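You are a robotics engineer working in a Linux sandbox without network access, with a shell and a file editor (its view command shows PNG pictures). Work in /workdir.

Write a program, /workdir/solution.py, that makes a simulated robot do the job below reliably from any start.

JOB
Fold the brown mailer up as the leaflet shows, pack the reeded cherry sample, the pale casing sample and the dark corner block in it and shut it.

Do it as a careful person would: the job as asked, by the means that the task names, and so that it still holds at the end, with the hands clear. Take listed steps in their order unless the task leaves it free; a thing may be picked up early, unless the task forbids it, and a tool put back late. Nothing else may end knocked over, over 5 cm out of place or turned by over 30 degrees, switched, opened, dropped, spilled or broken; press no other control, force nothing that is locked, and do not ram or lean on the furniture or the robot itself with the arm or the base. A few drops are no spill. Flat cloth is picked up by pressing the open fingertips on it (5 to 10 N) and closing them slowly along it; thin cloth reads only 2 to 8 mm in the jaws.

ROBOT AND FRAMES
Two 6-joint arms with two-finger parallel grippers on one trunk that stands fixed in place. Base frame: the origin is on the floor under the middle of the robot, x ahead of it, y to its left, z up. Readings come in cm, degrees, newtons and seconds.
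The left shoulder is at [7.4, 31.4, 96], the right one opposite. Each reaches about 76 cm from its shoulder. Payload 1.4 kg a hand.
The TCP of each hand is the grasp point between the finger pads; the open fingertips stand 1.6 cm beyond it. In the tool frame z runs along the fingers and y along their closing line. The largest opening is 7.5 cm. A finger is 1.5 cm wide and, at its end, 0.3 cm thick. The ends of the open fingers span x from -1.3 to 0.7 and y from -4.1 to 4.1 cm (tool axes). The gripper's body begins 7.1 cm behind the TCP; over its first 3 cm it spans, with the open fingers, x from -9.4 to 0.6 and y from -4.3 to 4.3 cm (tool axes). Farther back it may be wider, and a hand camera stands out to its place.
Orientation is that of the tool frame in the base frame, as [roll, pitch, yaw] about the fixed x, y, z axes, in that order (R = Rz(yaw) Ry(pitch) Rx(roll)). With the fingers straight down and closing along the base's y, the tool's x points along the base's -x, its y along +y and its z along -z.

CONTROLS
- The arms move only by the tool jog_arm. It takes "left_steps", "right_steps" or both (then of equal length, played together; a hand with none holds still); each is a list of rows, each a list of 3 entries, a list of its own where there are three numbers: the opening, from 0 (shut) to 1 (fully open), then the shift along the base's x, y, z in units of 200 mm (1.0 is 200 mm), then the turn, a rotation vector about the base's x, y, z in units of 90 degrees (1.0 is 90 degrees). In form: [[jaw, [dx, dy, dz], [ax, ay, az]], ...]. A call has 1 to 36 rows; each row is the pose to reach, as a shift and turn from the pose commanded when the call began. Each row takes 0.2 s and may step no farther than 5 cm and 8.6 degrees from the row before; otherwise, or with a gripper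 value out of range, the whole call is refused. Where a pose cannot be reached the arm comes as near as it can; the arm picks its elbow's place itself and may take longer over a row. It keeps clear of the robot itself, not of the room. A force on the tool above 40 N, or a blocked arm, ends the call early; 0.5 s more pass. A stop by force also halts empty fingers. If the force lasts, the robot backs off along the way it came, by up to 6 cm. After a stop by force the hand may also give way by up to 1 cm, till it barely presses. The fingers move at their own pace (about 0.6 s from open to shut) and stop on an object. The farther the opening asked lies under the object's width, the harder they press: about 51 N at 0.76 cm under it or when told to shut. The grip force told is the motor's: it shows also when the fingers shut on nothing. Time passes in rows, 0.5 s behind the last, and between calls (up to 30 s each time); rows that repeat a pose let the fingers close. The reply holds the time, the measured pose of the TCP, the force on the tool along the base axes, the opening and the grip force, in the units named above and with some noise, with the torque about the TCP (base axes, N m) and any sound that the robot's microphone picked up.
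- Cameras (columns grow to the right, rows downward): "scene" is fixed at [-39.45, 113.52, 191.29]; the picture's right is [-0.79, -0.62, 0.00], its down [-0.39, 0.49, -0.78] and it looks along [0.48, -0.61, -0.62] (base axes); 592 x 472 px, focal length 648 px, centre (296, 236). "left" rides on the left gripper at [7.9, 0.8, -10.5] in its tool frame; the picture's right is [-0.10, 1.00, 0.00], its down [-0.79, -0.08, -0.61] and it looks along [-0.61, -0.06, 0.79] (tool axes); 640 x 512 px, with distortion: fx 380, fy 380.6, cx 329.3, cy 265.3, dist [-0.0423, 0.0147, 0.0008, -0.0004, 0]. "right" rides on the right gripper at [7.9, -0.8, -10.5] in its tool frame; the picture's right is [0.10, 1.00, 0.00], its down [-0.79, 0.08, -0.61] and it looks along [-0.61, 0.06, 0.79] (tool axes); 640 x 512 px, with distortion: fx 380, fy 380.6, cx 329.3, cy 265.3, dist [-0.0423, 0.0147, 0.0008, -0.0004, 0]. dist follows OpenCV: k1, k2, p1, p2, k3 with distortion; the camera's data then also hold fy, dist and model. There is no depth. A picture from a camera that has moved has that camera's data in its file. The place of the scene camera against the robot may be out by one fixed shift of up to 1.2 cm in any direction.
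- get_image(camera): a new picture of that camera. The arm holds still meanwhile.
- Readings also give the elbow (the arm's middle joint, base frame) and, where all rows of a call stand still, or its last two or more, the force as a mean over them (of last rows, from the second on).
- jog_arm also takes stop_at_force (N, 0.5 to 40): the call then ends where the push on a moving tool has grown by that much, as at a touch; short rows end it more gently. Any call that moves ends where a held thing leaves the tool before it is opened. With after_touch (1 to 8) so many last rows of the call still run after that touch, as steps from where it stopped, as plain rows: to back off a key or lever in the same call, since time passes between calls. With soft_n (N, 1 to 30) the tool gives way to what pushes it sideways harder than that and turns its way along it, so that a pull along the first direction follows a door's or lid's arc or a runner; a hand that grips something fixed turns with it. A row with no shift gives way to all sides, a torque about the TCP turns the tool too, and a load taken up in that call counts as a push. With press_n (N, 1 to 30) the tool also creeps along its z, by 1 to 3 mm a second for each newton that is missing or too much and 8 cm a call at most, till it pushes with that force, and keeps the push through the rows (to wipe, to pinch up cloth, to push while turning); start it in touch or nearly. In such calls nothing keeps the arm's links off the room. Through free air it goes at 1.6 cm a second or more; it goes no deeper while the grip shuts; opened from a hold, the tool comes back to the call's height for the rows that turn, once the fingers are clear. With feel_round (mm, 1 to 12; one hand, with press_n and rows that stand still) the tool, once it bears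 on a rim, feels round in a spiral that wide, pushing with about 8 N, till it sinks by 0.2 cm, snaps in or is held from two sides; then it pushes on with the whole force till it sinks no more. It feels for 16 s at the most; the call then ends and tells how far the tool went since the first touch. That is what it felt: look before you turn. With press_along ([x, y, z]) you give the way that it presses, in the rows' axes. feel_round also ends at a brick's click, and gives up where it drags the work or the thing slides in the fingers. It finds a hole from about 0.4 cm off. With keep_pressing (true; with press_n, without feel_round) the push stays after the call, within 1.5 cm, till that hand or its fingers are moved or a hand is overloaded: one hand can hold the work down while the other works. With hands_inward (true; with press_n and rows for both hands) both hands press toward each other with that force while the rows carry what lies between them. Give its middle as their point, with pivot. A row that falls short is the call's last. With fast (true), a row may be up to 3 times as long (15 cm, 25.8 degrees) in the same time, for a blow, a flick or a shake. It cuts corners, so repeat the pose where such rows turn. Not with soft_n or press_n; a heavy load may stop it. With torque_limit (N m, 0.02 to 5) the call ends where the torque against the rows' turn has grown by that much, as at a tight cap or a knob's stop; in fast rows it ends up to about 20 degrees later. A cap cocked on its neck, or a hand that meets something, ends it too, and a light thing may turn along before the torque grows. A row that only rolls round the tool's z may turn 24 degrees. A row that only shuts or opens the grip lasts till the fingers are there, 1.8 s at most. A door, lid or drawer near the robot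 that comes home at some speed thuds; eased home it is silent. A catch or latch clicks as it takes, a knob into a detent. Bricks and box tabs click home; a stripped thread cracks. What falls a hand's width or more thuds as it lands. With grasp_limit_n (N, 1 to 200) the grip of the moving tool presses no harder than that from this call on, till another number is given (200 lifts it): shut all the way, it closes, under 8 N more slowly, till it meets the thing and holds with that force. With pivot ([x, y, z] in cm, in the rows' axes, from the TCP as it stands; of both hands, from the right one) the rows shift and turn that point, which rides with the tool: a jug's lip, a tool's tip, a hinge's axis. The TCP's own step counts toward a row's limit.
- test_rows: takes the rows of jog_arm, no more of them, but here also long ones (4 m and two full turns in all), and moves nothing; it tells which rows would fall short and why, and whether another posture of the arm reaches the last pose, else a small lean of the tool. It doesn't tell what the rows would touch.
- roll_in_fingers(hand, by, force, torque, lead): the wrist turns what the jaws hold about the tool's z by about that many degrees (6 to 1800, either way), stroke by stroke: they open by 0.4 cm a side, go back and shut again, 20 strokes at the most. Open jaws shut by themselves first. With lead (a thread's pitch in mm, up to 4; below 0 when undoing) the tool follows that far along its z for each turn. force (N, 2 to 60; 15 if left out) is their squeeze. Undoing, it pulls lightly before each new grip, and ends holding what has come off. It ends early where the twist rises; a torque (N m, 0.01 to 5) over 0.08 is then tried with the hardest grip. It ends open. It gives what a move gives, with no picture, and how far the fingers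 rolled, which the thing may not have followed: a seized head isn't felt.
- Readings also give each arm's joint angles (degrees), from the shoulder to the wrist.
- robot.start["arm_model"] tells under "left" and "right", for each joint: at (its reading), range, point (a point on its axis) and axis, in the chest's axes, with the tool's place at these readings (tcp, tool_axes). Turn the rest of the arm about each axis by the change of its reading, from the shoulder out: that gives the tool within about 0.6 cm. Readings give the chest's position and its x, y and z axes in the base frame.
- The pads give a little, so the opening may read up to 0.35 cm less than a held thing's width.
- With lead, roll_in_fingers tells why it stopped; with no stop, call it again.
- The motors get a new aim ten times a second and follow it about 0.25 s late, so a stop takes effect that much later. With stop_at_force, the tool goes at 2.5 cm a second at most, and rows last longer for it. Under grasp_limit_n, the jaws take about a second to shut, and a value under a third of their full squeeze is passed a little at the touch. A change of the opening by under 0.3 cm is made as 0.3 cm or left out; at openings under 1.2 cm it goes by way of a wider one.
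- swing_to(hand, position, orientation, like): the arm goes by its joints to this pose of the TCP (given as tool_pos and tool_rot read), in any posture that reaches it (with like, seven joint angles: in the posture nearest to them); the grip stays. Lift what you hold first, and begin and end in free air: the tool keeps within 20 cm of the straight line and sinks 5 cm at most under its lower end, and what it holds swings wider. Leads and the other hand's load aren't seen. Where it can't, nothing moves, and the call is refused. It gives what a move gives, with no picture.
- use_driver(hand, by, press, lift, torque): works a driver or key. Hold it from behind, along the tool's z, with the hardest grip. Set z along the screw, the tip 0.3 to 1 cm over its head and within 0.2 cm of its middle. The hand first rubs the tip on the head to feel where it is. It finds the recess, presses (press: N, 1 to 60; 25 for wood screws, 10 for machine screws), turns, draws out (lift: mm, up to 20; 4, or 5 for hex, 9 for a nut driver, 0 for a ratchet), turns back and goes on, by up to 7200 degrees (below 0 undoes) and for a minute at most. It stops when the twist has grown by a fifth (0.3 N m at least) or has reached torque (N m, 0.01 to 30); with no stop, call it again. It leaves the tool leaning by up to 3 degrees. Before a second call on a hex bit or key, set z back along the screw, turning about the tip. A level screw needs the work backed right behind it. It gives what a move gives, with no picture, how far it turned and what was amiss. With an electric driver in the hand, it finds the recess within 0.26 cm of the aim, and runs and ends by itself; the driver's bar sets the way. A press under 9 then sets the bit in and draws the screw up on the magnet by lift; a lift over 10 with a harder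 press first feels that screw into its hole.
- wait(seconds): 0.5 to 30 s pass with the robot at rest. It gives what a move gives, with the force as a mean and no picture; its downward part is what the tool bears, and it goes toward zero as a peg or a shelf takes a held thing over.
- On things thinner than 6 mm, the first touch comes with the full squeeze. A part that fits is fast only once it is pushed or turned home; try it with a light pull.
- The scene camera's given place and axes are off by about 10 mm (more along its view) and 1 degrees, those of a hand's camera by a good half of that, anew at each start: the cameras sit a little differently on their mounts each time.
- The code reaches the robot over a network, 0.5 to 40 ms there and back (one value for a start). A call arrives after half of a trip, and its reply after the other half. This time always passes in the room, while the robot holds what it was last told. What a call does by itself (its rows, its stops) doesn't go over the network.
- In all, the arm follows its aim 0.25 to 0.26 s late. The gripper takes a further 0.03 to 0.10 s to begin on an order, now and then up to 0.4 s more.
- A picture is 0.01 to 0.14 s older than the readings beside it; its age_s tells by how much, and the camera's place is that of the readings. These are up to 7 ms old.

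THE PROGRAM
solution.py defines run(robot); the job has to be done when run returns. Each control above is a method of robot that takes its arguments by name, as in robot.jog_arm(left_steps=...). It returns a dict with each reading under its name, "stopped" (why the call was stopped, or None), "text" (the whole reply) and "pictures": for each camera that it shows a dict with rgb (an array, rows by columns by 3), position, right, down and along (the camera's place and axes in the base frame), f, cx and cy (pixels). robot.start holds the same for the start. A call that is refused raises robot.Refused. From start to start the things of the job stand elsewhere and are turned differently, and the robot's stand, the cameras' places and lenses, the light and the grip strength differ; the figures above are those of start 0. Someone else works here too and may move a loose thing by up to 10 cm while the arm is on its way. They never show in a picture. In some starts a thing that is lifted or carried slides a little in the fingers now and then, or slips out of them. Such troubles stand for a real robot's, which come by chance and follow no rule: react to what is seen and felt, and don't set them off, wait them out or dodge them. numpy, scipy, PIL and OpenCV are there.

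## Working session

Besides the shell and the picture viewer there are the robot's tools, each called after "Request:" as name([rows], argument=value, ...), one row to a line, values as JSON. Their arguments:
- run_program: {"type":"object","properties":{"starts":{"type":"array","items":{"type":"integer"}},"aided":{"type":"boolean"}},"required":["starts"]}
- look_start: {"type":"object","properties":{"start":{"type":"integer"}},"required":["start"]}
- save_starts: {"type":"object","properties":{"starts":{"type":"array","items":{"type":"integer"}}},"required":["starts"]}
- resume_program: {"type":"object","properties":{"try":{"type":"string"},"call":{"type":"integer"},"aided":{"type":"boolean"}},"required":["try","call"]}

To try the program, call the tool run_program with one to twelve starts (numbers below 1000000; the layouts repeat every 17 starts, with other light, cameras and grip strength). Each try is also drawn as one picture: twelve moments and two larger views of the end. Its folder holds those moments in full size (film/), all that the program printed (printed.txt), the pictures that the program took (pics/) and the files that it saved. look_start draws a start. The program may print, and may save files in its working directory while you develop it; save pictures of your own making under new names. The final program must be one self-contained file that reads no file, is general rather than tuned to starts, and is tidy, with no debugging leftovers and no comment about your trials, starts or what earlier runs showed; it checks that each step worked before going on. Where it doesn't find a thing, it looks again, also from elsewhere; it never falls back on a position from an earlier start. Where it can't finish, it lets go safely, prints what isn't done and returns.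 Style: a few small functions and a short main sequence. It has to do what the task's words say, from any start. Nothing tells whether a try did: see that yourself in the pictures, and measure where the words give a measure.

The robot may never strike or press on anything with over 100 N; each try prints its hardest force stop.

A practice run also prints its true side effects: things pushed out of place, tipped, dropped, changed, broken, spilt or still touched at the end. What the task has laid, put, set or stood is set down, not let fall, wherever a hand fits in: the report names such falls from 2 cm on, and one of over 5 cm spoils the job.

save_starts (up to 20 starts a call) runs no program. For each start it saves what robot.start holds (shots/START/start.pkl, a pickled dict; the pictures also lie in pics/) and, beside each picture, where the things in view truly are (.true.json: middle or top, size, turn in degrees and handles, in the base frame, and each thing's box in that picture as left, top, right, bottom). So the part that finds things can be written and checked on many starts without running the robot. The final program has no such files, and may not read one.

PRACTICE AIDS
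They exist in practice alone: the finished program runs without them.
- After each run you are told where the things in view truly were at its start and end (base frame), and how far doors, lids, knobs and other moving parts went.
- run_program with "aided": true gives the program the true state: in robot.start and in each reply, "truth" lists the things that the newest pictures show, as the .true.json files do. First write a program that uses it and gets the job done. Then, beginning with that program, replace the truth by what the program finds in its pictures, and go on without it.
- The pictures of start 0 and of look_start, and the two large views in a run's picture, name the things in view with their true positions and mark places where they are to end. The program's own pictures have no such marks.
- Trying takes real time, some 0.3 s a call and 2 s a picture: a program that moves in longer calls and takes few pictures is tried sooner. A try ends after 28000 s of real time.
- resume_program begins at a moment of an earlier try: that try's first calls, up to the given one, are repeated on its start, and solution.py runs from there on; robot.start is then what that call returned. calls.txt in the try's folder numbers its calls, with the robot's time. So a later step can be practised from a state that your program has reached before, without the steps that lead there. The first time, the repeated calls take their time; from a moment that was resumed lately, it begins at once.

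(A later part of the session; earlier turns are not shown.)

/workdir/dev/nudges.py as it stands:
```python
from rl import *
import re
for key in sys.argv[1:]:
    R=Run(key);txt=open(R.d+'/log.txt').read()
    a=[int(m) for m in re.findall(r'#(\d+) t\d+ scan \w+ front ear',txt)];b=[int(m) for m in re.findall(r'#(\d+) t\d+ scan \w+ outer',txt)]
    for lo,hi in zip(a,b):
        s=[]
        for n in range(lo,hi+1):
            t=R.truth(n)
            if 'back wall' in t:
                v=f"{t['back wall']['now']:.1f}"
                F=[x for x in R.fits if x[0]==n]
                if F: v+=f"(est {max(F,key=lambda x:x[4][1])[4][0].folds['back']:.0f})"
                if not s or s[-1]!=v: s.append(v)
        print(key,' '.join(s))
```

```bash
cd /workdir; cat src/d_fold.py
```

```text
# ---------------------------------------------------------------- the back and front walls

HALF_DEPTH = 5.65  # from the base's middle to the creases of these walls
SET_TIME = 9  # how long a crease is held so that it keeps its fold


def across(angle):
    """The way a panel's edge moves while it is raised through this angle."""
    return spoke(angle + 90)


def pinches_card(job, hand):
    return .1 < job.arms[hand].opening < .5


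def lift_edge(job):
    """Raises the front wall's edge by friction with one finger and slips the other finger under it."""
    side, arm, gap, half = job.side('right'), job.arms['right'], 6.75, 3.5

    def at(out, z, tilt=0, lean=-5, yaw=7, inward=0, down=0):
        return side([11.95 + out, half - 2, z], tool(tilt, lean, 90, yaw), vec(-inward, 0, -down), gap,
                    vec(.54, half, 0))

    def arc(z, *slant, inward=7):
        return at(np.sqrt(17.6 ** 2 - z * z) - 17.6, z, *slant, inward=inward)

    job.relax('right')
    job.go('right', at(4, 10), at(2.5, 5), at(1, 1))
    job.go('right', at(1, -.4, down=.5), step=.3)
    floor = side.local(arm.place())[2] - .25
    job.go('right', *[at(0, floor, inward=force, down=.5) for force in (4, 8, 8)], step=.2)
    job.go('right', at(0, floor, inward=7, down=.5), at(0, .7, inward=7), step=.15)
    job.go('right', arc(1.5), arc(2.24, 12, 12), arc(3.2, 29, 21, 5), arc(3.2, 29, 21, -8, inward=2.8), step=.3, turn=4)
    picture = job.look('right')
    flat, raised = (picture.fit(job.mailer.folded({'back': angle}, root='back'), ('back', 'front'), (), (.7, .4))[1]
                    for angle in (0, 10))
    if flat > raised:
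        job.go('right', at(1, 6, 10, 10))
        return False
    point = vec(.54, -half, -2.2)
    place = side.local(apply(arm.tip(arm.goal), point))
    job.go('right', side(place + .5 * Z, tool(29, 21, 90, -13), gap=gap, point=point),
           side(place + Z, tool(22, 33, 90, -10), gap=gap, point=point), turn=5)
    job.go('right', side([9.45, -2, 2.6], tool(55), gap=5.25, point=pad(5.25)), step=.5, turn=5)
    return True


def pinch_base(job):
    """With a finger under the front wall, reaches in over it and pinches the base."""
    side, crease = job.side('right'), vec(-HALF_DEPTH, -4, .15)
    job.go('right', *[side(crease + 17.6 * spoke(angle) + (4 - angle / 6) * Y, tool(54, angle - 10), gap=5.25,
                           point=pad(5.25) - 2.4 * Z) for angle in (18, 26, 34)])
    job.go('right', *[side(crease + 10.3 * spoke(33), tool(56, 24), gap=gap, point=pad(gap))
                      for gap in (5.25, 3.75, 3, 2.25, 1.5, .75, .3, 0, 0, 0)], step=1)
    return pinches_card(job, 'right')


@retried('the blank could not be lifted', 6)
def get_under_blank(job):
    job.go('right', pointing('right', job.mailer.T[:3, 3] - 9 * Y, 18, 15, 5, gap=FULL_GAP))
    job.see('right')
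    return any(lift_edge(job) for _ in range(2)) and pinch_base(job)


def take_base(job):
    """The left hand holds the blank down till the right one has its base between the fingers."""
    def holding(out, z, down=0, tilt=55):
        return job.side('left')([out, 0, z], tool(tilt), -down * Z)

    job.relax()
    job.go('left', holding(12, 8), holding(8.5, 1.2))
    job.hold('left', holding(8.5, .1, 2), holding(8.5, .1, 14), step=.4)
    get_under_blank(job)
    job.go('left', holding(8.5, .3), holding(12, 3.5), holding(32, 10, tilt=30), aloft('left'))
    job.holder = None


def at_crease(hand, y):
    """A hand's side of the back crease, once the blank has been slid to bring that to y."""
    return Side(hand, flat_pose(FLAT_PLACE[0, 3], y))


def on_base(y, angle, push=ORIGIN, gap=0, radius=10.3):
    return at_crease('right', y)(vec(0, -4, .15) + radius * spoke(angle), tool(90 - angle, 24), push, gap)


def flip_base(job, y):
    """Turns the base over against the table, which folds the back crease as far as the ears allow."""
    def at(crease, angle, down=0):
        way = on_base(crease, angle, -down * Z)
        return way._replace(T=way.T @ pose(4.93 * Z), point=4.93 * Z)

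    job.go('right', at(-24, 33), *[at(-24, angle, 3) for angle in range(40, 131, 5)], at(-24, 135, 5))
    job.wait(6)
    job.go('right', *[at(-24, angle, 2) for angle in range(130, 69, -10)], at(-20, 70), at(y, 70),
           *[at(y, angle, 1) for angle in (60, 45, 35, 25)], within=.2)


def overfold_back(job, y):
    """A left fingertip folds the back wall far enough that it will stand upright."""
    side, crease, base = at_crease('left', y), vec(0, -3.5, .15), 25

    def at(wall, force=0):
        return side(crease + 5.2 * spoke(wall - base) - .2 * across(wall - base),
                    tool(np.interp(wall, [80, 150], [60, 45]), 20), force * across(wall - base))

    def beside(out, z, tilt):
        return side(crease + [out, 0, z], tool(tilt, 20))

    job.relax('left')
    job.go('left', beside(24, 8, 50), beside(12, 3.5, 60), at(70), within=.3)
    for walls in (80, 90, 100), (110, 120, 130), (138, 145), (151, 156), (160,):
        stages = [(wall, np.interp(wall, [70, 130, 158], [0, 10, 16])) for wall in walls]
        job.move({'left': [at(*stage) for stage in stages],
                  'right': [on_base(y, base, .3 * force * across(base) - [.7 * force * sin(wall - base), 0, 2])
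                            for wall, force in stages]}, step=.5, within=.3, tries=2)
    job.wait(12)
    job.relax()
    job.move({'left': [at(140, 7), at(120, 4), at(100), at(80), beside(14, 4, 60), beside(28, 9, 40), aloft('left')],
              'right': [on_base(y, base, vec(-inward, 0, -1)) for inward in (5, 3, 0)]})


def fold_back_wall(job):
    y = 2
    take_base(job)
    flip_base(job, y)
    overfold_back(job, y)
    if not pinches_card(job, 'right'):
        raise Trouble('the blank slipped out of the fingers')
    job.go('right', *[on_base(y, angle, -Z) for angle in (40, 55, 70, 86)], within=.2)
    job.relax()
    job.go('right', *[on_base(y, 86, gap=gap) for gap in (2.2, 5.2, 5.2)], on_base(y, 86, gap=5.2, radius=22),
           aloft('right'))
    job.mailer = Mailer(flat_pose(FLAT_PLACE[0, 3], y - HALF_DEPTH), {'back': 78}, 'back')


def on_front_wall(job, back, front=0, radius=3.2, gap=0, down=0):
    """The left fingers on both faces of the front wall, while the back wall lies on the table."""
    place = vec(HALF_DEPTH, -5, .15) + 11.3 * spoke(180 - back) + radius * spoke(180 - back - front)
    return job.side('left')(place, tool(back + front - 90, 28), -down * Z, gap)


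@retried('the front wall could not be pinched')
def take_front_wall(job):
    job.relax()
    job.go('left', pointing('left', apply(job.mailer.T, [2, 9, 0]), 26, 30, 12))
    back, _ = job.see('left', 'back', 'front')
    job.go('left', on_front_wall(job, back, 0, 13, 6), on_front_wall(job, back, gap=6), within=.2)
    job.go('left', *[on_front_wall(job, back, gap=gap) for gap in (4.5, 3, 1.5, .75, 0, 0, 0)])
    return pinches_card(job, 'left') or let_go(job, 'left')


def fold_front_wall(job):
    """The left hand pinches the front wall, lays the base down and turns the box to face the robot."""
    take_front_wall(job)
    job.go('left', on_front_wall(job, min(job.mailer.folds['back'], 70)),
           *[on_front_wall(job, 60 * (1 - t), 90 * t) for t in np.linspace(0, 1, 6)],
           on_front_wall(job, 0, 90, down=2), step=1.5, turn=4)
    way, T = on_front_wall(job, 0, 90, down=1), job.mailer.T
    job.go('left', *[way._replace(T=blend(T, STATION, t) @ inv(T) @ way.T) for t in np.linspace(.1, 1, 10)], turn=5)
    job.mailer = Mailer(STATION, {'back': 82, 'front': 90})
    job.hold('left', job.side('left')([5, -HALF_DEPTH, 3.35], tool(28, 0, -90), -4 * Z))
    if not pinches_card(job, 'left'):
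        raise Trouble('the front wall slipped out of the fingers')


# ---------------------------------------------------------------- the side walls

def overlook(job, hand, *creases, **options):
    """Looks at the box from the hand's side and measures it."""
    job.relax(hand)
    job.go(hand, job.side(hand)([22.5, -7, 18], tool(35, 11)), step=3)
    return job.see(hand, *creases, **options)


def fold_of(job, hand, flap, expected, wall='back'):
    """Looks at the box and gives the fold of a flap."""
    overlook(job, hand, wall, guesses=[{flap: expected * share} for share in (1, .6, 0)])
    job.expect({flap: job.picture.scan(job.mailer, flap)})
    return job.mailer.folds[flap]


def rocked(job, hand, angle):
    """The holding hand's waypoint that lifts the working hand's end of the box off the table."""
    edge = job.side(OTHER[hand]).frame @ pose(9.8 * X)
    return job.grip._replace(T=edge @ pose(R=rot(Y, angle)) @ inv(edge) @ job.grip.T, push=ORIGIN)


@retried('the {} {} ear does not stay folded')
def fold_ear(job, hand, wall):
    """A fingertip swings the ear of the 'back' or 'front' wall inward, far enough that it stays."""
    side, end = job.side(hand), 1 if wall == 'back' else -1

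    def at(angle, radius=4, z=None, force=0):
        if wall == 'back':  # the hand leans late, or it would bear on the ear's top edge
            slope, z = 89, z or 1.8
            slant = (np.interp(angle, [75, 105], [50, 45]),
                     np.interp(angle, [-25, 0, 30, 60, 90, 105], [9, 0, 0, 12, 35, 45]))
        else:
            slope, z = 90, z or 3
            slant = np.interp(angle, [45, 110], [15, 40]), 25 - max(0, angle) / 14.5
        inside = radius * sin(angle) - .6 * cos(angle)
        return side([9.5 + radius * cos(angle) + .5 * sin(angle),
                     end * (HALF_DEPTH + z * cos(slope) - inside * sin(slope)), z * sin(slope) + inside * cos(slope)],
                    tool(*slant), -force * vec(sin(angle), end * cos(angle), 0))

    if wall == 'back':  # this ear may have been bent far outward on the table
        approach, last = [at(0, 14, 12), at(-25, 8, 4), at(-56, 6.3), at(-56), at(-40), at(-25)], 141
    else:
        approach, last = [at(-30, 5, 11), at(-32)], 136
    job.go(hand, *approach, step=2, within=.3)
    for angles in (0, 15, 30), (45, 60), (75, 90), (105, 120), (last,):
        job.go(hand, *[at(angle, force=min(2, 1 + angle / 45)) for angle in angles], step=1, within=.3, tries=3)
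    job.wait(SET_TIME)
    job.relax(hand)
    job.go(hand, at(110), at(90), at(70), at(60, 5, 10))
    return fold_of(job, hand, f'{hand} {wall} ear', 82) > 74


def swing_up(job, hand, start, arc):
    """Rocks the box, slips a fingertip under its side flap and takes that up along the arc."""
    side = job.side(hand)
    job.move({OTHER[hand]: [rocked(job, hand, 8)],
              hand: [side([start[0], 0, 10], tool(45, 25)), side([start[0], 0, start[2]], tool(56, 25))]}, within=.3)
    job.go(hand, side([start[1], 0, start[2]], tool(56, 25)), step=1)
    job.move({OTHER[hand]: [rocked(job, hand, 8), rocked(job, hand, 4), job.grip], hand: arc}, step=1)


@retried('the top of the {} wall does not stay folded')
def crease_top(job, hand):
    """Pre-folds the narrow top of the side wall while the front ear still holds the outer wall down."""
    side = job.side(hand)

    def arc(angle, force=0):
        return side(vec(16.12, 0, .15) + 4.5 * spoke(angle) - .35 * across(angle),
                    tool(55 - max(0, angle - 110) * .4, 25), force * across(angle))

    swing_up(job, hand, (27, 20.5, 1.2), [arc(angle) for angle in (20, 35, 50)])
    for angles in (70, 90, 110), (125, 140, 152):
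        job.go(hand, *[arc(angle, 3) for angle in angles], step=1, within=.3)
    job.wait(SET_TIME)
    job.relax(hand)
    job.go(hand, arc(130), arc(100), arc(80), side([22, 0, 10], tool(35, 25)))
    return fold_of(job, hand, f'{hand} top', 85) > 58


def straighten_back(job, hand):
    """Nudges the back wall from behind, by its wing, till it is nearly upright; any farther, and the
    wing would be in the side wall's way."""
    def at(out, away, z=12.5):
        return job.side(hand)([out, away, z], tool(55, 8))

    for depth in 7.6, 7.2, 6.8:
        if job.mailer.folds['back'] >= 85.5:
            return
        job.go(hand, at(19, 6, 14), at(17, 11, 13.5), at(10.5, 10.5), at(10.5, 9))
        job.go(hand, at(10.5, depth), step=.4, within=.2)
        job.relax(hand)
        job.go(hand, at(10.5, 9), at(10.5, 10), at(19, 10, 14))
        overlook(job, hand, 'back')
    if job.mailer.folds['back'] < 81:
        raise Trouble('the back wall does not stay upright')


@retried('the {} outer wall does not stay up')
def raise_outer_wall(job, hand):
    side = job.side(hand)

    def arc(angle, force=0):
        return side(vec(9.83, 0, .15) + 4.6 * spoke(angle) - .35 * across(angle), tool(58, 25), force * across(angle))

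    swing_up(job, hand, (21.5, 14.8, 1), [arc(angle) for angle in (20, 32, 45)])
    job.go(hand, *[arc(angle, angle / 15) for angle in (55, 65, 75, 83, 90)], step=.5, within=.3)
    job.wait(7)
    job.relax(hand)
    job.go(hand, arc(70), arc(45), side([17, 0, 4], tool(58, 25)), side([21, 0, 9], tool(50, 25)))
    return fold_of(job, hand, f'{hand} outer', 48) > 37


@retried('the {} inner wall does not lock', 2)
def lock_inner_wall(job, hand):
    """One finger backs the outer wall while the other folds the inner wall down till its tabs click home."""
    overlook(job, hand, 'back', f'{hand} outer')
    straighten_back(job, hand)
    side = job.side(hand)

    def at(place, tilt, gap, push=ORIGIN):
        return side(place + .3 * Y, tool(tilt, 28), push, gap, pad(gap))

    def outer(angle, radius, tilt, force=0):
        return at(vec(9.83, 0, .15) + radius * spoke(angle) - .15 * across(angle), tilt,
                  (6.4 - radius) / sin(tilt + angle - 90), force * (across(angle) - spoke(angle)))

    def inner(angle, radius, tilt):
        x, _, z = vec(9.13, 0, 6.44) - radius * spoke(angle) + .15 * across(angle)
        gap = (10 - x) / cos(tilt)
        return at(vec(10, 0, z - gap * sin(tilt)), tilt, gap, -2 * cos(angle) * Z)

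    clicks = job.clicks
    job.go(hand, at(vec(21, 0, 8), 58, 6), at(vec(19, 0, 6), 58, 6), at(vec(16, 0, 4.4), 58, 6), within=.3)
    job.go(hand, outer(50, 4.5, 58), step=.5)
    job.go(hand, outer(60, 4.4, 50, 1), outer(70, 4.3, 42, 2), outer(80, 4.1, 33, 2), outer(90, 3.95, 24, 3),
           step=.4, turn=4, within=.3, tries=2)
    job.go(hand, inner(15, 4.7, 12), inner(30, 4.9, 6), inner(45, 5, 3), inner(60, 5.3, 1),
           step=.4, turn=4, within=.3, tries=2)
    job.go(hand, *[at(vec(10, 0, 1.6), 0, gap) for gap in (3.2, 2.8, 2.4, 2, 1.6, 1.2, .7, 0, 0, 0)], step=.4, turn=4)
    for forces in (3,), (3,), (200, 3), (3,):  # the tabs sink into their slots only under a light grip
        for force in forces:
            job.jaws(hand, 0, force)
        job.wait(SET_TIME)
        job.jaws(hand, 2)
        if job.clicks >= clicks + 2:
            job.expect({f'{hand} {name}': 90 for name in ('outer', 'top', 'inner', 'back ear', 'front ear')})
            return True
    return let_go(job, hand)


def seat_inner_wall(job, hand):
    """The inner finger strokes down the locked wall and draws its tabs all the way into their slots."""
    def at(z, force=0):
        return job.side(hand)([9 - .5 * (force == 0), .3, z], tool(0, 28), force * (X - Z), 3, -pad(3))

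    job.relax(hand)
    job.go(hand, at(1.6), at(4.2))
    job.go(hand, at(4.2, 3), at(2.2, 3), at(2.2, 3), at(2.2), step=.3)


def fold_side(job, hand):
    overlook(job, hand, 'back')
    fold_ear(job, hand, 'back')
    crease_top(job, hand)
    fold_ear(job, hand, 'front')
    straighten_back(job, hand)
    raise_outer_wall(job, hand)
    lock_inner_wall(job, hand)
    seat_inner_wall(job, hand)


def astride(side, gap=0, z=2.8, down=0):
    """The fingers on both faces of a finished side wall, the wrist leaning out of the other one's way."""
    return side([9.5, .3, z], tool(0, 40), -down * Z, gap)


def fold_right_side(job):
    fold_side(job, 'right')
    side, held = job.side('right'), job.grip._replace(push=ORIGIN, gap=3.75)
    job.relax()
    job.hold('right', *[astride(side, gap) for gap in (2.2, 2.2, .8, 0, 0)], astride(side, down=4))
    job.go('left', held, held, held, held._replace(T=pose([0, 5, 10]) @ held.T))


def fold_left_side(job):
    fold_side(job, 'left')
    job.relax()
    job.move({side.hand: [*[astride(side, 2.6)] * 3, astride(side, 2.6, 12), side([24, -6, 22], tool(10, 10))]
              for side in map(job.side, HANDS)})
    job.holder = None
    job.expect({'back': 90, 'front': 90})
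```

```bash
cd /workdir && cat src/e_pack.py
```

```text
# ---------------------------------------------------------------- packing

def place_in_box(job, hand, name):
    """Sets the held sample down in the box and pushes it along into its slot."""
    side, slot, loose = job.side(hand), -SIGN[hand] * KINDS[name].slot, KINDS[name].width + .6
    out, swing = np.clip(slot, -3.8, 3.8), -np.sign(slot)

    def at(x, z, gap=3, tilt=0, down=0, away=0):
        return side([x, away, z], tool(tilt, PACKING_LEAN), -down * Z, gap, vec(.54, 0, 0))

    job.go(hand, at(24, 3.5, away=-2), at(19, 10, away=-2))
    if not grips(job, hand, name):
        return False
    job.go(hand, at(out, 10), at(out, 8), within=.25)
    job.go(hand, at(out, 3), step=1, within=.2)
    job.go(hand, at(out, .3, down=2), step=.5)
    held = grips(job, hand, name)
    job.go(hand, *[at(out, .8, loose)] * 3, at(slot - .3 * swing, 1.1, loose, 15 * swing), step=.5, turn=3, within=.2)
    job.go(hand, at(out, 8, loose, 10 * swing), at(out, 13, loose), at(14, 15, loose, 15, away=-4))
    return held


def lies_in_box(job, hand, name):
    job.relax(hand)
    job.go(hand, job.side(hand)([9, -4, 17], tool(20, 5)))
    job.see(hand, 'lid')
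    kind = KINDS[name]
    spots = vec(*itertools.product(kind.slot + vec(-1, 0, 1), (0, 1, 2), [1.2]))
    hue = np.median(job.picture.at(job.picture.hue, apply(job.mailer.T, spots)))
    job.go(hand, aloft(hand))
    return (hue - 1.05) * np.sign(kind.hue - 1) > .15


@retried('the {} could not be packed', 6)
def pack(job, name):
    find_sample(job, name)
    if not ready_to_pack(job, name):
        put_aside(job, name)
    if not (taken := pick_up(job, name, [PACKING_LEAN])):
        return False
    set_down = place_in_box(job, taken[0], name)
    return lies_in_box(job, taken[0], name) or set_down


def slide_inward(job, hand):
    """A fingertip dips in along the opposite wall and pushes the sample there up to the block,
    out of the way of the lid's wing."""
    def at(out, z):
        return job.side(hand)([out, 0, z], tool(22, PACKING_LEAN))

    job.go(hand, at(16, 14), at(-4, 12), at(-7.3, 3.4), within=.3)
    job.go(hand, at(-8.9, 3.2), step=.5, within=.2)
    job.go(hand, at(-8.9, 1), at(-8.9, 1), at(-7.2, 1), at(-7.2, 1), at(-7.6, 3.2), step=.4)
    job.go(hand, at(-4, 12), at(16, 14), aloft(hand))


def pack_samples(job):
    overlook(job, 'left', 'lid')
    for name in KINDS:
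        pack(job, name)
    for hand in HANDS:
        slide_inward(job, hand)


# ---------------------------------------------------------------- the lid

SLANT_IN = tool(45, 0, -90)  # reaches in from the side, with the fingers closing across the lid


def lid_end(lid, tuck=0):
    """The frame on the tuck flap's crease, with z along the flap, at these folds."""
    return pose([0, HALF_DEPTH, 6.47], rot(X, lid)) @ pose([0, 0, 10.96], rot(X, tuck))


def on_lid(side, back=0, gap=0, down=0):
    """The fingers on both faces of the upright lid, or drawn back from there."""
    return side(vec(3.5, HALF_DEPTH, 15.4) + back * spoke(45), SLANT_IN, -down * Z, gap)


def beside_lid(side):
    return side([20, 3, 25], tool(40, 5, -70), gap=5.2)


@retried('the lid could not be pinched')
def take_lid(job, hand):
    overlook(job, hand, 'lid')
    side = job.side(hand)
    job.go(hand, beside_lid(side), on_lid(side, 11, 5.2), within=.3)
    job.go(hand, on_lid(side, 0, 5.2), within=.2)
    job.hold(hand, *[on_lid(side, 0, gap) for gap in (3.75, 2.25, 1.1, 0, 0, 0)], on_lid(side, down=3))
    return pinches_card(job, hand) or leave_lid(job, side)


def leave_lid(job, side):
    job.holder = None
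    job.go(side.hand, on_lid(side), *[on_lid(side, 0, 4.5)] * 3, on_lid(side, 11, 4.5), beside_lid(side))


@retried('the {} wing does not stay folded')
def fold_wing(job, hand):
    """A fingertip swings the lid's wing inward, far enough that it springs back to a right angle."""
    side = job.side(hand)

    def at(angle, radius=4.4, z=13, force=0):
        return side(vec(8.7, HALF_DEPTH, z) + rot(Z, -angle) @ [radius, .55, 0],
                    tool(np.interp(angle, [90, 150], [50, 55]), np.interp(angle, [0, 60, 150], [5, 15, 40])),
                    -force * vec(sin(angle), cos(angle), 0))

    job.go(hand, at(0, 14, 16), at(-15, 10), at(-25), within=.3)
    for angles in range(0, 76, 15), (90, 105, 120), (135, 146):
        job.go(hand, *[at(angle, force=angle / 60) for angle in angles], step=1, within=.3, tries=2)
    job.wait(SET_TIME)
    job.relax(hand)
    job.go(hand, at(130, force=1), at(110), at(90), at(70), at(50, 10))
    return fold_of(job, hand, f'{hand} wing', 86, 'lid') > 70


def fold_wings(job):
    for hand, holder in ('right', 'left'), ('left', 'right'):
        take_lid(job, holder)
        overlook(job, hand, 'lid')
        fold_wing(job, hand)
        job.expect({}, T=STATION)
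        job.go(holder, on_lid(job.side(holder)), step=.5, within=.2)
        leave_lid(job, job.side(holder))


def lid_folds(job, hand, *creases):
    """Looks at the box and measures its lid, wherever that has sprung to."""
    tuck = min(job.mailer.folds.get('tuck', 0), 55)
    return overlook(job, hand, 'lid', *creases, guesses=[{}] + [{'lid': lid, 'tuck': tuck} for lid in (55, 30, 0)])


@contextlib.contextmanager
def backed_up(job, out):
    """Keeps a left fingertip behind the back wall, so that the box neither slides nor tips."""
    lid_folds(job, 'left')
    side = job.side('left')
    *path, touch = [side([20, 8, 14], tool(45, 8)), side([13, 8.2, 8], tool(50, 4)),
                    *[side([out, y, 5], tool(50, -3)) for y in (7.85, 6.45)]]
    job.go('left', *path, within=.3)
    job.hold('left', touch, step=.5, within=.15)
    try:
        yield
    finally:
        job.holder = None
        job.go('left', *path[::-1])


@retried('the tuck flap does not stay folded')
def crease_tuck(job):
    """The right hand pinches the tuck flap, sets the lid upright by it and pre-folds it."""
    def at(lid, tuck, back=0, gap=0, down=0):
        R = rot(X, min(lid + tuck, 60 if lid > 0 else 90))
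        return side(apply(lid_end(lid, tuck), [3.5, 0, 3]) + back * R @ spoke(45), R @ SLANT_IN, -down * Z, gap)

    start = vec(*lid_folds(job, 'right', 'tuck'))
    side, pinched = job.side('right'), start * 60 / max(start.sum(), 60)
    job.go('right', beside_lid(side), at(*start, 7, 5.2), within=.3)
    job.go('right', at(*start, 0, 5.2), within=.2)
    gaps = 3.75, 2.25, 1.1, 0, 0, 0
    job.go('right', *[at(*folds, 0, gap) for folds, gap in zip(np.linspace(start, pinched, len(gaps)), gaps)])
    if not pinches_card(job, 'right'):
        return let_go(job, 'right')
    for stages in np.linspace(pinched, (-1, 60), 5)[1:], [(-6, 75), (-12, 90)], [(-15, 100), (-18, 107)]:
        job.go('right', *[at(*folds, down=2) for folds in stages], step=1, turn=5, within=.3, tries=2)
    job.wait(SET_TIME)
    job.expect({'tuck': 58} if pinches_card(job, 'right') else {})
    job.relax('right')
    job.go('right', at(-15, 100), at(-10, 85), at(-5, 70), *[at(-3, 65, 0, 3)] * 3, at(-3, 65, 7, 3), step=1.5, turn=5)
    job.go('right', before_lid(side))
    lid, tuck = lid_folds(job, 'right', 'tuck')
    return lid < 12 and tuck > 45


def before_lid(side):
    return side([19, -2, 25], tool(35, 15, -50), gap=6)


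def turned(lean):
    return rot(X, lean) @ tool(42, 0, -90)


def steer_tuck(job):
    """One finger folds the tuck flap down and the other closes on the lid, so that they hold the corner
    between them; then the hand turns with the lid and swings the flap in behind the front wall."""
    side, start = job.side('right'), max(round(job.mailer.folds['lid']), 0)

    def at(lid, tuck, gap=None, off=.2, force=0):
        place = apply(lid_end(lid, tuck), [0, off, 3.6])
        lean = min(lid - 12 + (118 - tuck) / 3, 46)
        gap = gap or (.2 - apply(inv(lid_end(lid)), place)[1]) / cos(lid - lean)
        return side(place, turned(lean), lid_end(lid)[:3, :3] @ [0, -force, (57 - tuck) / 22], gap, -pad(gap, -.5))

    job.go('right', before_lid(side), side([11, 1, 24], tool(35, 10, -90), gap=6))
    job.go('right', at(start, 57, 6, 3), at(start, 57, 6, 1.2), within=.3)
    job.go('right', *[at(start + tuck / 20 - 3, tuck, 6) for tuck in (60, 75, 90, 105, 115)], step=.6, within=.25)
    job.go('right', *[at(start + 3, 118)] * 3)
    for lid in [*range(start + 16, 68, 13), 72]:
        job.go('right', at(lid, 118, force=.5 + lid / 50), step=.5, turn=3, within=.4, tries=2)
    job.relax('right')


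def press_lid(job, tucked_in):
    side = job.side('right')

    def on_top(lid, gap=6, down=0, off=.2):
        return side(apply(lid_end(lid), [0, off, -2.46]), turned(15), -down * Z, gap, pad(gap, .5))

    if tucked_in:
        job.go('right', before_lid(side), on_top(72, 4.5, off=5))
    else:
        steer_tuck(job)
    job.expect({'lid': 90, 'tuck': 90})
    job.go('right', on_top(74, 4.5, 3), on_top(76, down=3), step=.4, turn=3)
    job.go('right', on_top(82, down=6), on_top(90, down=10), step=.4, within=.3, tries=2)
    job.wait(8)
    job.relax('right')
    job.go('right', on_top(88, down=3), on_top(80), on_top(80, off=6))


def lid_is_down(job):
    """Whether the lid's top, and not its tuck flap, shows just above the front wall."""
    lid, = lid_folds(job, 'right')
    lines = [[(x, y, z) for x in range(-7, 8)] for y, z in ((-5.8, 4), (-5.3, 7.2), (0, 6.6))]
    wall, rim, top = np.median(job.picture.at(job.picture.light, apply(job.mailer.T, lines)), 1)
    return lid > 80 and abs(rim - top) < abs(rim - wall)


@retried('the lid does not stay shut')
def shut_lid(job):
    """Brings the tuck flap in and presses the lid down; with its flaps inside it stays there."""
    if not (tucked_in := job.mailer.folds['lid'] > 66):
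        with backed_up(job, 7):
            crease_tuck(job)
    with backed_up(job, 3.5):
        press_lid(job, tucked_in)
    return lid_is_down(job)


def close_box(job):
    shut_lid(job)
    job.move({hand: [aloft(hand)] for hand in HANDS})


# ---------------------------------------------------------------- the job

STEPS = {
    'find the things': survey,
    'make room for folding': make_room,
    'fold the back wall': fold_back_wall,
    'fold the front wall': fold_front_wall,
    'fold and lock the right wall': fold_right_side,
    'fold and lock the left wall': fold_left_side,
    'pack the samples': pack_samples,
    "fold the lid's wings": fold_wings,
    'shut the lid': close_box,
}


def run(robot):
    job = Job(robot)
    for number, step in enumerate(STEPS.values()):
        try:
            step(job)
        except Exception as trouble:
            for hand in HANDS:
                with contextlib.suppress(Trouble):
                    let_go(job, hand)
            return print(f'Gave up: {trouble}. Not done: {", ".join(list(STEPS)[number:])}.')
    print('The mailer is folded, packed and shut.')
```

```bash
cd /workdir; python dev/slots.py 105:15 105:16 105:19; python dev/nudges.py 105:15 105:16 105:3 105:19; cat runs/105_start16/printed.txt | tail; cat dev/slots.py; cat src/c_setup.py
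```

```text
105:15 420: -5.4,0.8@-6
  440: -5.5,0.8@-6 5.2,0.3@4
  460: -5.4,0.8@-6 5.6,0.3@5 -0.0,-0.7@0
  470: -4.7,0.8@-2 4.4,0.2@-2 -0.1,-0.7@-2
  514: -4.7,0.7@-2 4.4,0.1@-2 -0.2,-0.8@-2
  537: -4.7,0.8@-2 4.4,0.3@-2 -0.1,-0.6@-2
  574: -4.8,0.8@-2 4.7,0.1@-2 -0.2,-0.7@-2
105:16 395: -5.4,-0.5@-1
  420: -5.4,-0.5@0 5.4,-1.6@-4
  439: -5.4,-0.5@-1 5.7,-1.6@-6 0.3,-0.3@0
  449: -4.6,-0.4@2 4.8,-1.7@-3 0.3,-0.3@-1
  491: -4.6,-0.6@3 4.9,-1.7@-2 0.3,-0.3@0
  511: -4.6,-0.5@3 4.9,-1.7@-1 0.3,-0.3@0
  578: -4.7,-0.6@3 5.4,-1.7@1 0.4,-0.3@0
105:19 381: -5.5,-0.6@-1
  405: -5.5,-0.5@-1 5.7,-0.2@1
  424: -5.5,-0.5@-1 6.0,-0.1@2 0.4,-0.4@0
  434: -4.8,-0.7@3 5.0,0.0@-2 0.4,-0.5@0
  479: -4.8,-0.7@1 5.0,-0.1@-3 0.3,-0.6@-1
  502: -4.8,-0.8@2 5.0,-0.0@-2 0.4,-0.5@0
  542: -5.0,-0.7@2 5.2,-0.1@-3 0.3,-0.6@-1
105:15 81.1(est 81) 83.3 88.5 88.5(est 88) 88.6 88.6(est 88)
105:15 88.7(est 88) 88.7 88.7(est 88)
105:16 82.8(est 83) 82.8 88.5 88.7 88.9 88.9(est 89) 88.9 88.7 88.7(est 88)
105:16 88.5(est 88) 88.5 88.6 88.6(est 87)
105:3 85.2(est 85) 85.2 88.2 88.2(est 88) 88.3 88.3(est 87)
105:3 88.5(est 88) 88.5 88.1 88.1(est 88)
105:19 81.8(est 82) 82.7 88.2 88.2(est 89) 88.3 87.5 87.5(est 86)
105:19 88.5(est 88) 88.5 88.6 88.6(est 88)
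survey 32; make_room 136; fold_back_wall 187; fold_front_wall 194; fold_right_side 289; fold_left_side 368; pack_samples 449; fold_wings 491; FAIL 578 Trouble('the lid does not stay shut')
real 1664 sim 1120
from rl import *
import re
for key in sys.argv[1:]:
    R=Run(key);txt=open(R.d+'/log.txt').read();out=[];last={}
    marks=[int(m) for m in re.findall(r'#(\d+) t\d+ (?:done lies_in_box|STEP pack_s|STEP fold_wings|done crease_tuck)',txt)]+[R.log[-1]['n']]
    for e in R.log:
        t=R.truth(e['n']);b=t.get('brown mailer')
        if b:
            T=inv(flat_pose(*b['centre'][:2],b['yaw']))
            for k in KINDS:
                if k in t and norm(apply(T,t[k]['centre'])[:2])<10: p=apply(T,t[k]['centre']);last[k]=f"{p[0]:.1f},{p[1]:.1f}@{wrap(t[k]['yaw']-b['yaw'],90):.0f}"
        if e['n'] in marks: out.append(f"{e['n']}: "+' '.join(last.values()))
    print(key,'\n  '.join(out))


# ---------------------------------------------------------------- looking

FLAT_PLACE = flat_pose(40, -10)  # where the back wall is folded
STATION = flat_pose(43, 0, -90)  # where the box is finished
BLANK_MIDDLE = vec(0, 3, 0)
SEEN = .35  # the share of the silhouette that has to fit


def aloft(hand, out=38, away=28, lean=0):
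    return Side(hand, flat_pose(0, 0, -90))([out, away, 23], tool(0, lean))


def pointing(hand, target, distance, tilt, lean, spin=0, gap=0):
    R = tool(tilt, lean, spin)
    return Side(hand, flat_pose(*target[:2], -90))(-distance * R[:, 2], R, gap=gap)


def outlooks(hand):
    """Poses from which a hand's camera covers its half of the table."""
    return [aloft(hand, 14, 27), aloft(hand, 28, 46, 8), aloft(hand, 46, 27)]


def best(fits):
    return max(fits, key=lambda fit: fit[1])


class Job(Rig):
    """The robot with what it knows of the things on the table."""

    def __init__(self, robot):
        super().__init__(robot)
        self.mailer, self.samples = Mailer(flat_pose(44, -8)), {}
        self.bare = None  # the free parts of the table
        self.picture = None  # the last one that showed the mailer
        self.holder, self.grip = None, None  # the hand that holds the mailer in place, and its waypoint

    def side(self, hand):
        return Side(hand, self.mailer.T)

    def expect(self, folds, **changes):
        self.mailer = self.mailer.folded(folds, **changes)

    def hold(self, hand, *ways, **options):
        self.go(hand, *ways, **options)
        self.holder, self.grip = hand, ways[-1]

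    def see(self, hand, *creases, guesses=({},)):
        """Measures the mailer's pose and the given creases, beginning from each of the guessed folds;
        looks again from elsewhere if need be."""
        arm = self.arms[hand]
        here = Way(arm.tip(arm.goal), ORIGIN, ORIGIN, arm.gap)
        for step in (None, [-2, 3 * SIGN[hand], 4], [0, 8 * SIGN[hand], 2]):
            if step:
                self.go(hand, here._replace(T=pose(step) @ here.T))
            picture = self.look(hand)
            fits = [picture.fit(self.mailer.folded(folds), creases) for folds in guesses]
            mailer, share = best(fits)
            if share < .65:
                moved = best(picture.fit(picture.search(guess._replace(T=self.mailer.T), 12, 36, 1.5), creases)
                             for guess, _ in fits)
                mailer, share = moved if moved[1] > share + .05 else (mailer, share)
            if share > SEEN:
                self.mailer, self.picture = mailer, picture
                return [mailer.folds[name] for name in creases]
        raise Trouble('the mailer is not to be seen where it should be')

    def note_samples(self, pictures):
        sightings = sorted((entry for picture in pictures for entry in picture.samples()),
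                           key=lambda entry: -entry[0])
        found = {name: sample for _, name, sample in sightings}
        self.samples.update(found)
        return found


def let_go(job, hand):
    """Sets down the sample that a hand may hold, opens the hand and draws it back."""
    arm = job.arms[hand]
    T = arm.tip(arm.q)
    job.relax(hand)
    if arm.gap < 3.5 < arm.opening:
        T = pose(-T[2, 3] * Z) @ T
        job.go(hand, Way(T, ORIGIN, ORIGIN, arm.gap), step=.6)
    opened = Way(pose(T[:3, 3], rot(X, -4 * SIGN[hand]) @ T[:3, :3]), ORIGIN, ORIGIN, min(arm.opening + 2, FULL_GAP))
    job.go(hand, *[opened] * 3, opened._replace(T=T @ pose(-np.clip(20 - T[2, 3], 0, 10) * Z)), aloft(hand))


def retried(failure, tries=3):
    """Repeats a step till it tells that it has worked. After a hitch the working hands draw back first."""
    def decorate(step):
        def repeated(job, *arguments):
            for _ in range(tries):
                try:
                    if result := step(job, *arguments):
                        return result
                except Hitch:
                    for hand in HANDS:
                        with contextlib.suppress(Hitch):
                            job.go(hand, job.grip) if hand == job.holder else let_go(job, hand)
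            raise Trouble(failure.format(*arguments))
        return repeated
    return decorate


# The doubt in an arm's joint zeros, its camera's place and turn on the hand, and its shoulder's place.
ERROR_SPREAD = vec(.7, .7, .7, 4, 1.5, 2, .4, .4, .6, .6, .6, .6, 1.5, .5, .5)
Shot = namedtuple('Shot', 'arm q picture edges')


def fingertips_in(picture, arm):
    """Pairs of a fingertip's place on the hand and its pixel."""
    tips = [vec(.54, y, -.08) for y in ([0] if arm.opening < .1 else vec(-1, 1) * (arm.opening / 2 + .2))]
    pixels = [picture.fingertip(picture.pixels(tip, arm.mount @ twist(arm.errors[6:12]))) for tip in tips]
    return [(tip, pixel) for tip, pixel in zip(tips, pixels) if pixel is not None]


def fit_errors(job, shots, tips):
    """Fits both arms' errors and the blank's pose to the shots; tells whether they all agree."""
    def misses(v):
        errors, blank = dict(zip(HANDS, v[3:].reshape(2, -1))), flat_pose(*v[:3])
        edges = [((apply(picture.T @ inv(arm.camera(q, errors[arm.hand])) @ blank, RIM_PLACE[numbers]) - seen)
                  * outward).sum(1) for arm, q, picture, (numbers, seen, outward, _) in shots]
        pixels = [picture.pixels(tip, arm.mount @ twist(errors[arm.hand][6:12])) - pixel
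                  for arm, picture, (tip, pixel) in tips]
        return edges, np.r_[np.ravel(pixels) / 3, v[3:] / np.tile(ERROR_SPREAD, 2) / 2]

    def weighted(v):
        edges, others = misses(v)
        return np.r_[np.concatenate(edges), others]

    T = job.mailer.T
    v = least_squares(weighted, np.r_[T[:2, 3], bearing(T[:, 0]), np.zeros(30)], ftol=1e-4).x
    if max(np.median(abs(edges)) for edges in misses(v)[0]) > .4:
        return False
    job.mailer = Mailer(flat_pose(*v[:3]))
    for hand, errors in zip(HANDS, v[3:].reshape(2, -1)):
        job.arms[hand].errors = errors
    return True


@retried('the pictures of the blank do not agree')
def calibrate(job, views):
    """Learns the errors of arms and cameras from pictures of the flat blank, and gives these."""
    shots, tips, taken = [], [], []
    for hand, arm in job.arms.items():
        for way in filter(arm.reaches, views(hand, apply(job.mailer.T, BLANK_MIDDLE))):
            job.go(hand, way, way, step=4)
            picture = job.look(hand)
            taken.append((arm, arm.q, picture))
            tips += [(arm, picture, tip) for tip in fingertips_in(picture, arm)]
            mailer, share = picture.fit(picture.search(job.mailer, 12, 18, 2), (), range(6), (3, 2, 1, .5, .3))
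            edges = picture.edges(mailer, .3)
            if share > SEEN and len(edges[0]) > 50:
                shots.append(Shot(arm, arm.q, picture, edges))
        job.go(hand, aloft(hand), step=4)
    enough = all(sum(shot.arm is arm for shot in shots) > 1 for arm in job.arms.values())
    if not (enough and fit_errors(job, shots, tips)):
        return find_blank(job)
    for arm, q, picture in taken:
        picture.T = arm.camera(q)
    return [picture for _, _, picture in taken]


def wide_views(hand, middle):
    target = np.clip(middle[0], 36, 48), SIGN[hand] * np.clip(SIGN[hand] * middle[1], -12, 20)
    return [pointing(hand, target, 20, 20, 5, gap=FULL_GAP), pointing(hand, target, 17, 40, 12),
            pointing(hand, target, 19, 25, 0, -45), *outlooks(hand)]


def close_views(hand, middle):
    target = middle + [4, 6 * SIGN[hand], 0]
    return [pointing(hand, target, *view) for view in (
        (16, 5, 5, 45, FULL_GAP), (15, 5, 32, 0, FULL_GAP), (13, 45, 30), (15, 50, 5), (17, 20, 5, -50),
        (16, 45, 0, -85))]


def find_blank(job):
    for out, away in (14, 30), (26, 40):
        job.move({hand: [aloft(hand, out, away)] for hand in HANDS}, step=4)
        fits = [picture.fit(picture.search(Mailer(flat_pose(44, -8)), 28, 180, 2), (), range(6), (3, 2, 1, .5))
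                for picture in map(job.look, HANDS)]
        mailer, share = best(fits)
        if share > SEEN:
            job.mailer = Mailer(flat_pose(*mailer.T[:2, 3], bearing(mailer.T[:, 0])))
            return job.move({hand: [aloft(hand)] for hand in HANDS}, step=4)
    raise Trouble('the flat mailer was not found')


def survey(job):
    """Finds the blank, the samples and the free parts of the table."""
    find_blank(job)
    pictures = calibrate(job, wide_views)
    job.bare = sum(picture.bare(grid(1, 0)) for picture in pictures) > sum(
        picture.at(picture.light, grid(1, 0)) > .4 for picture in pictures) / 2
    job.note_samples(pictures)
    for name in KINDS:
        if name not in job.samples:
            find_sample(job, name)


# ---------------------------------------------------------------- handling the samples

PACKING_LEAN = 25  # clears both the upright lid and the front wall


def nearer_hand(place):
    return 'left' if place[1] > 0 else 'right'


def poke(hand, place, z, push=ORIGIN, gap=0):
    """The fingertips at a place, the hand leaning back as far as the reach demands."""
    reach = place[:2] - shoulder(hand)
    lean = np.clip((norm(reach) - 42) * 2, 0, 40)
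    return Way(pose([*place[:2], z], rot(Z, bearing(reach) - 90) @ tool(0, lean)), ORIGIN, push, gap)


def find_sample(job, name):
    """Looks for a sample where it was last seen, then all over the table."""
    def view_of(place):
        hand = nearer_hand(place)
        return hand, poke(hand, place - unit(place - shoulder(hand)) * 4, 14, gap=FULL_GAP)

    hands = HANDS[::SIGN[nearer_hand(job.samples[name].place)]] if name in job.samples else HANDS
    views = [(hand, way._replace(gap=gap)) for gap in (0, FULL_GAP) for hand in hands for way in outlooks(hand)]
    views[:0] = [view_of(job.samples[name].place)] if name in job.samples else []
    for hand, way in views:
        job.move({hand: [way], OTHER[hand]: [aloft(OTHER[hand])]}, step=4)
        if name in job.note_samples([job.look(hand)]):
            return
    raise Trouble(f'the {name} was not found')


def around(sample, lean):
    """Makes waypoints for the fingers on the two long sides of a sample."""
    R = rot(Z, sample.heading - 90)
    return lambda z, gap, down=0: Way(pose([*sample.place - .35 * R[:2, 1], z], R @ tool(0, lean)),
                                      vec(.54, 0, 0), -down * Z, gap)


def ways_to_hold(job, name, sample, leans):
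    """Those of the leans at which a hand can hold the sample, each with the hand's heading."""
    hand, kind = nearer_hand(sample.place), KINDS[name]
    radial = bearing(sample.place - shoulder(hand))
    offsets = wrap(sample.heading - radial + np.arange(0, 360, 90 if kind.length == kind.width else 180))
    for lean in leans:
        for offset in sorted(offsets[abs(offsets) < 105], key=abs):
            held = Sample(sample.place, radial + offset)
            at = around(held, lean)
            camera_clear = lean == 0 or apply(at(0, 0).T, [9.5, 0, -12])[0] > 20.5
            if camera_clear and all(job.arms[hand].reaches(at(z, 0)) for z in (0, 8)):
                yield held, lean


def pull_closer(job, hand, place):
    """Hooks two fingertips behind a sample that lies too far off, and draws it in."""
    def at(distance, z, down=0):
        return poke(hand, shoulder(hand) + distance * unit(reach), z, -down * Z, 3)

    reach = place - shoulder(hand)
    behind, nearer = min(norm(reach) + 7, 65), max(norm(reach) - 10, 46)
    job.go(hand, at(behind, 6), at(behind, 3), within=.3)
    job.go(hand, at(behind, 0, 1), at(behind, 0, 1), at(nearer, 0, 1), step=.8)
    job.go(hand, at(nearer + 1.5, 1), at(nearer + 1.5, 10))


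def grips(job, hand, name):
    return abs(job.arms[hand].opening - KINDS[name].width) < .6


def pick_up(job, name, leans):
    """Takes a sample and lifts it a little; gives the hand and its lean, or None after a miss."""
    hand = nearer_hand(job.samples[name].place)
    held, lean = next(ways_to_hold(job, name, job.samples[name], leans), (None, None))
    if not held:
        return pull_closer(job, hand, job.samples[name].place)
    above = around(held, lean)(0, FULL_GAP)
    job.relax()
    job.go(hand, above._replace(T=above.T @ pose(-10 * Z)), within=.3)
    job.note_samples([job.look(hand)])
    sample = job.samples[name]
    if norm(sample.place - held.place) > 2.5:
        return None
    at = around(Sample(sample.place, held.heading + np.clip(wrap(sample.heading - held.heading, 90), -8, 8)), lean)
    job.go(hand, at(3.5, FULL_GAP), within=.25)
    job.go(hand, at(.4, FULL_GAP), step=1, within=.25)
    job.go(hand, at(0, FULL_GAP, 1), *[at(-.1, gap, 2) for gap in (7, 6, 5, 4, 3, 3, 3)])
    if not grips(job, hand, name):
        return job.go(hand, *[at(.5, FULL_GAP)] * 3, at(10, FULL_GAP))
    job.go(hand, at(3.5, 3))
    return hand, lean


def footprint(name, sample, margin=0):
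    half = vec(KINDS[name].length, KINDS[name].width) / 2 + margin
    return sample.place + vec(*itertools.product((-1, 0, 1), repeat=2)) * half @ rot(Z, -sample.heading)[:2, :2]


def in_the_way(job, points):
    """Whether the blank or the hands will sweep over one of these points."""
    path = np.linspace(apply(job.mailer.T, BLANK_MIDDLE), apply(FLAT_PLACE, BLANK_MIDDLE), 6)[:, :2]
    x, y = points.T
    return bool((norm(points[:, None] - path, axis=2) < 27).any()
                or ((x < 55.5) & (-42 < y) & (y < 26) | (x < 52) & (abs(y) < 42)).any())


def parking_place(job, name, hand, lean):
    """A free place on the table, out of the way if possible, from which the sample can be packed."""
    cells = grid(1, 0)[..., :2]
    others = [sample.place for other, sample in job.samples.items() if other != name]
    own = norm(cells - job.samples[name].place, axis=2) < 5
    free = cv2.morphologyEx((job.bare | own).astype(np.uint8), cv2.MORPH_CLOSE, np.ones((5, 5)))
    spots = [Sample(place, np.clip(bearing(place - shoulder(hand)), -10, 10)) for place in cells[free > 0]
             if nearer_hand(place) == hand and norm(place - shoulder(hand)) < (47 + lean / 2)
             and all(norm((place - other) / [10, 8]) > 1 for other in others)]
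    for spot in sorted(spots, key=lambda spot: (in_the_way(job, footprint(name, spot, .8)),
                                                norm(spot.place - vec(46, 46 * SIGN[hand])))):
        if (map_coordinates(free, (footprint(name, spot, 1.2) - cells[0, 0]).T[::-1], order=0).all()
                and all(any(ways_to_hold(job, name, spot, [each])) for each in (lean, PACKING_LEAN))):
            return spot
    raise Trouble(f'there is no room to put the {name} aside')


def ready_to_pack(job, name):
    return any(ways_to_hold(job, name, job.samples[name], [PACKING_LEAN]))


@retried('the {} could not be put aside', 10)
def put_aside(job, name):
    """Moves a sample to where it is out of the way and easy to take."""
    find_sample(job, name)
    if ready_to_pack(job, name) and not in_the_way(job, footprint(name, job.samples[name])):
        return True
    if taken := pick_up(job, name, (PACKING_LEAN, 12, 36, 0)):
        hand, lean = taken
        job.samples[name] = parking_place(job, name, hand, lean)
        at = around(job.samples[name], lean)
        job.go(hand, at(3.5, 3), within=.3)
        job.go(hand, at(0, 3, 2), step=.6)
        job.go(hand, *[at(.3, 6.5)] * 3, at(8, 6.5))
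    return False


# ---------------------------------------------------------------- sliding the blank

DRAG_SPOTS = vec(*[(x, y, 0) for x, y in both_halves(
    [(4, -9), (12, -8.8), (18, -2.5), (18, 2.5), (12, 8.8), (6, 15), (11, 18.5), (4, 25)])])
DRAG_FORCE = 5
DRAG_YIELD = .75  # the share of the fingertips' way that the blank follows


def on_blank(point):
    return any(cv2.pointPolygonTest(corners[:, :2].astype(np.float32), point[:2], True) > -.2 for corners in CORNERS)


def drag_tracks(job, shift, turn):
    """Two fingertips' tracks, as far apart as can be, for this move of the blank."""
    T = job.mailer.T
    middle = apply(T, BLANK_MIDDLE)
    table_edge = np.percentile(grid(1, 0)[0, job.bare[job.bare.any(1)].argmax(1), 0], 10)
    for part in 1, .75, .5, .3:
        tracks = np.stack([apply(pose(shift * t) @ hinged(middle, Z, turn * t) @ T, DRAG_SPOTS)
                           for t in np.linspace(0, part, 14)], 1)
        tracks = [track for track in tracks if track[:, 0].min() > max(table_edge + 2, 25)
                  and norm(track[-1] - track[0]) < 11 and on_blank(apply(inv(T), track[7]))]  # the fingers slip
        usable = [[track for track in tracks if norm(track[:, :2] - shoulder(hand), axis=1).max() < 58]
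                  for hand in HANDS]
        spread, pair = max((((a - b)[:, 1].min(), (a, b)) for a, b in itertools.product(*usable)),
                           key=lambda entry: entry[0], default=(0, None))
        if spread > 19:
            return dict(zip(HANDS, pair))
    raise Trouble('the hands do not reach the blank')


@retried('the blank could not be slid into place', 22)
def slide_blank(job):
    """Slides the flat blank under two fingertips toward where the folding begins."""
    middle, press = apply(job.mailer.T, BLANK_MIDDLE), -DRAG_FORCE * Z
    job.move({hand: [pointing(hand, [42, np.clip(middle[1], -12, 4) + 8 * SIGN[hand]], 18, 22, 8)]
              for hand in HANDS}, step=4)
    job.see(nearer_hand(middle))
    shift = apply(FLAT_PLACE, BLANK_MIDDLE) - apply(job.mailer.T, BLANK_MIDDLE)
    turn = -bearing(job.mailer.T[:, 0])
    if abs(turn) < 4 and norm(shift) < 1.5:
        job.move({hand: [aloft(hand)] for hand in HANDS}, step=4)
        return True
    tracks = drag_tracks(job, shift / DRAG_YIELD, np.clip(turn / DRAG_YIELD, -45, 45)).items()
    job.move({hand: [poke(hand, track[0], 6), poke(hand, track[0], 1.5)] for hand, track in tracks}, step=3)
    job.move({hand: [poke(hand, track[0], 0, press)] for hand, track in tracks}, step=.5)
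    job.move({hand: [poke(hand, b, 0, press + DRAG_FORCE / 2 * unit(b - a)) for a, b in zip(track, track[1:])]
              for hand, track in tracks}, step=4)
    job.move({hand: [poke(hand, track[-1], 0, press), poke(hand, track[-1], 1.2), poke(hand, track[-1], 6)]
              for hand, track in tracks})
    (a, b), (c, d) = (track[[0, -1]] for _, track in tracks)
    moved = pose((b + d - a - c) / 2) @ hinged((a + c) / 2, Z, wrap(bearing(b - d) - bearing(a - c)))
    job.expect({}, T=blend(job.mailer.T, moved @ job.mailer.T, DRAG_YIELD))
    return False


def make_room(job):
    for name in sorted(KINDS, key=lambda name: job.samples[name].place[0]):
        put_aside(job, name)
    slide_blank(job)
    calibrate(job, close_views)
```

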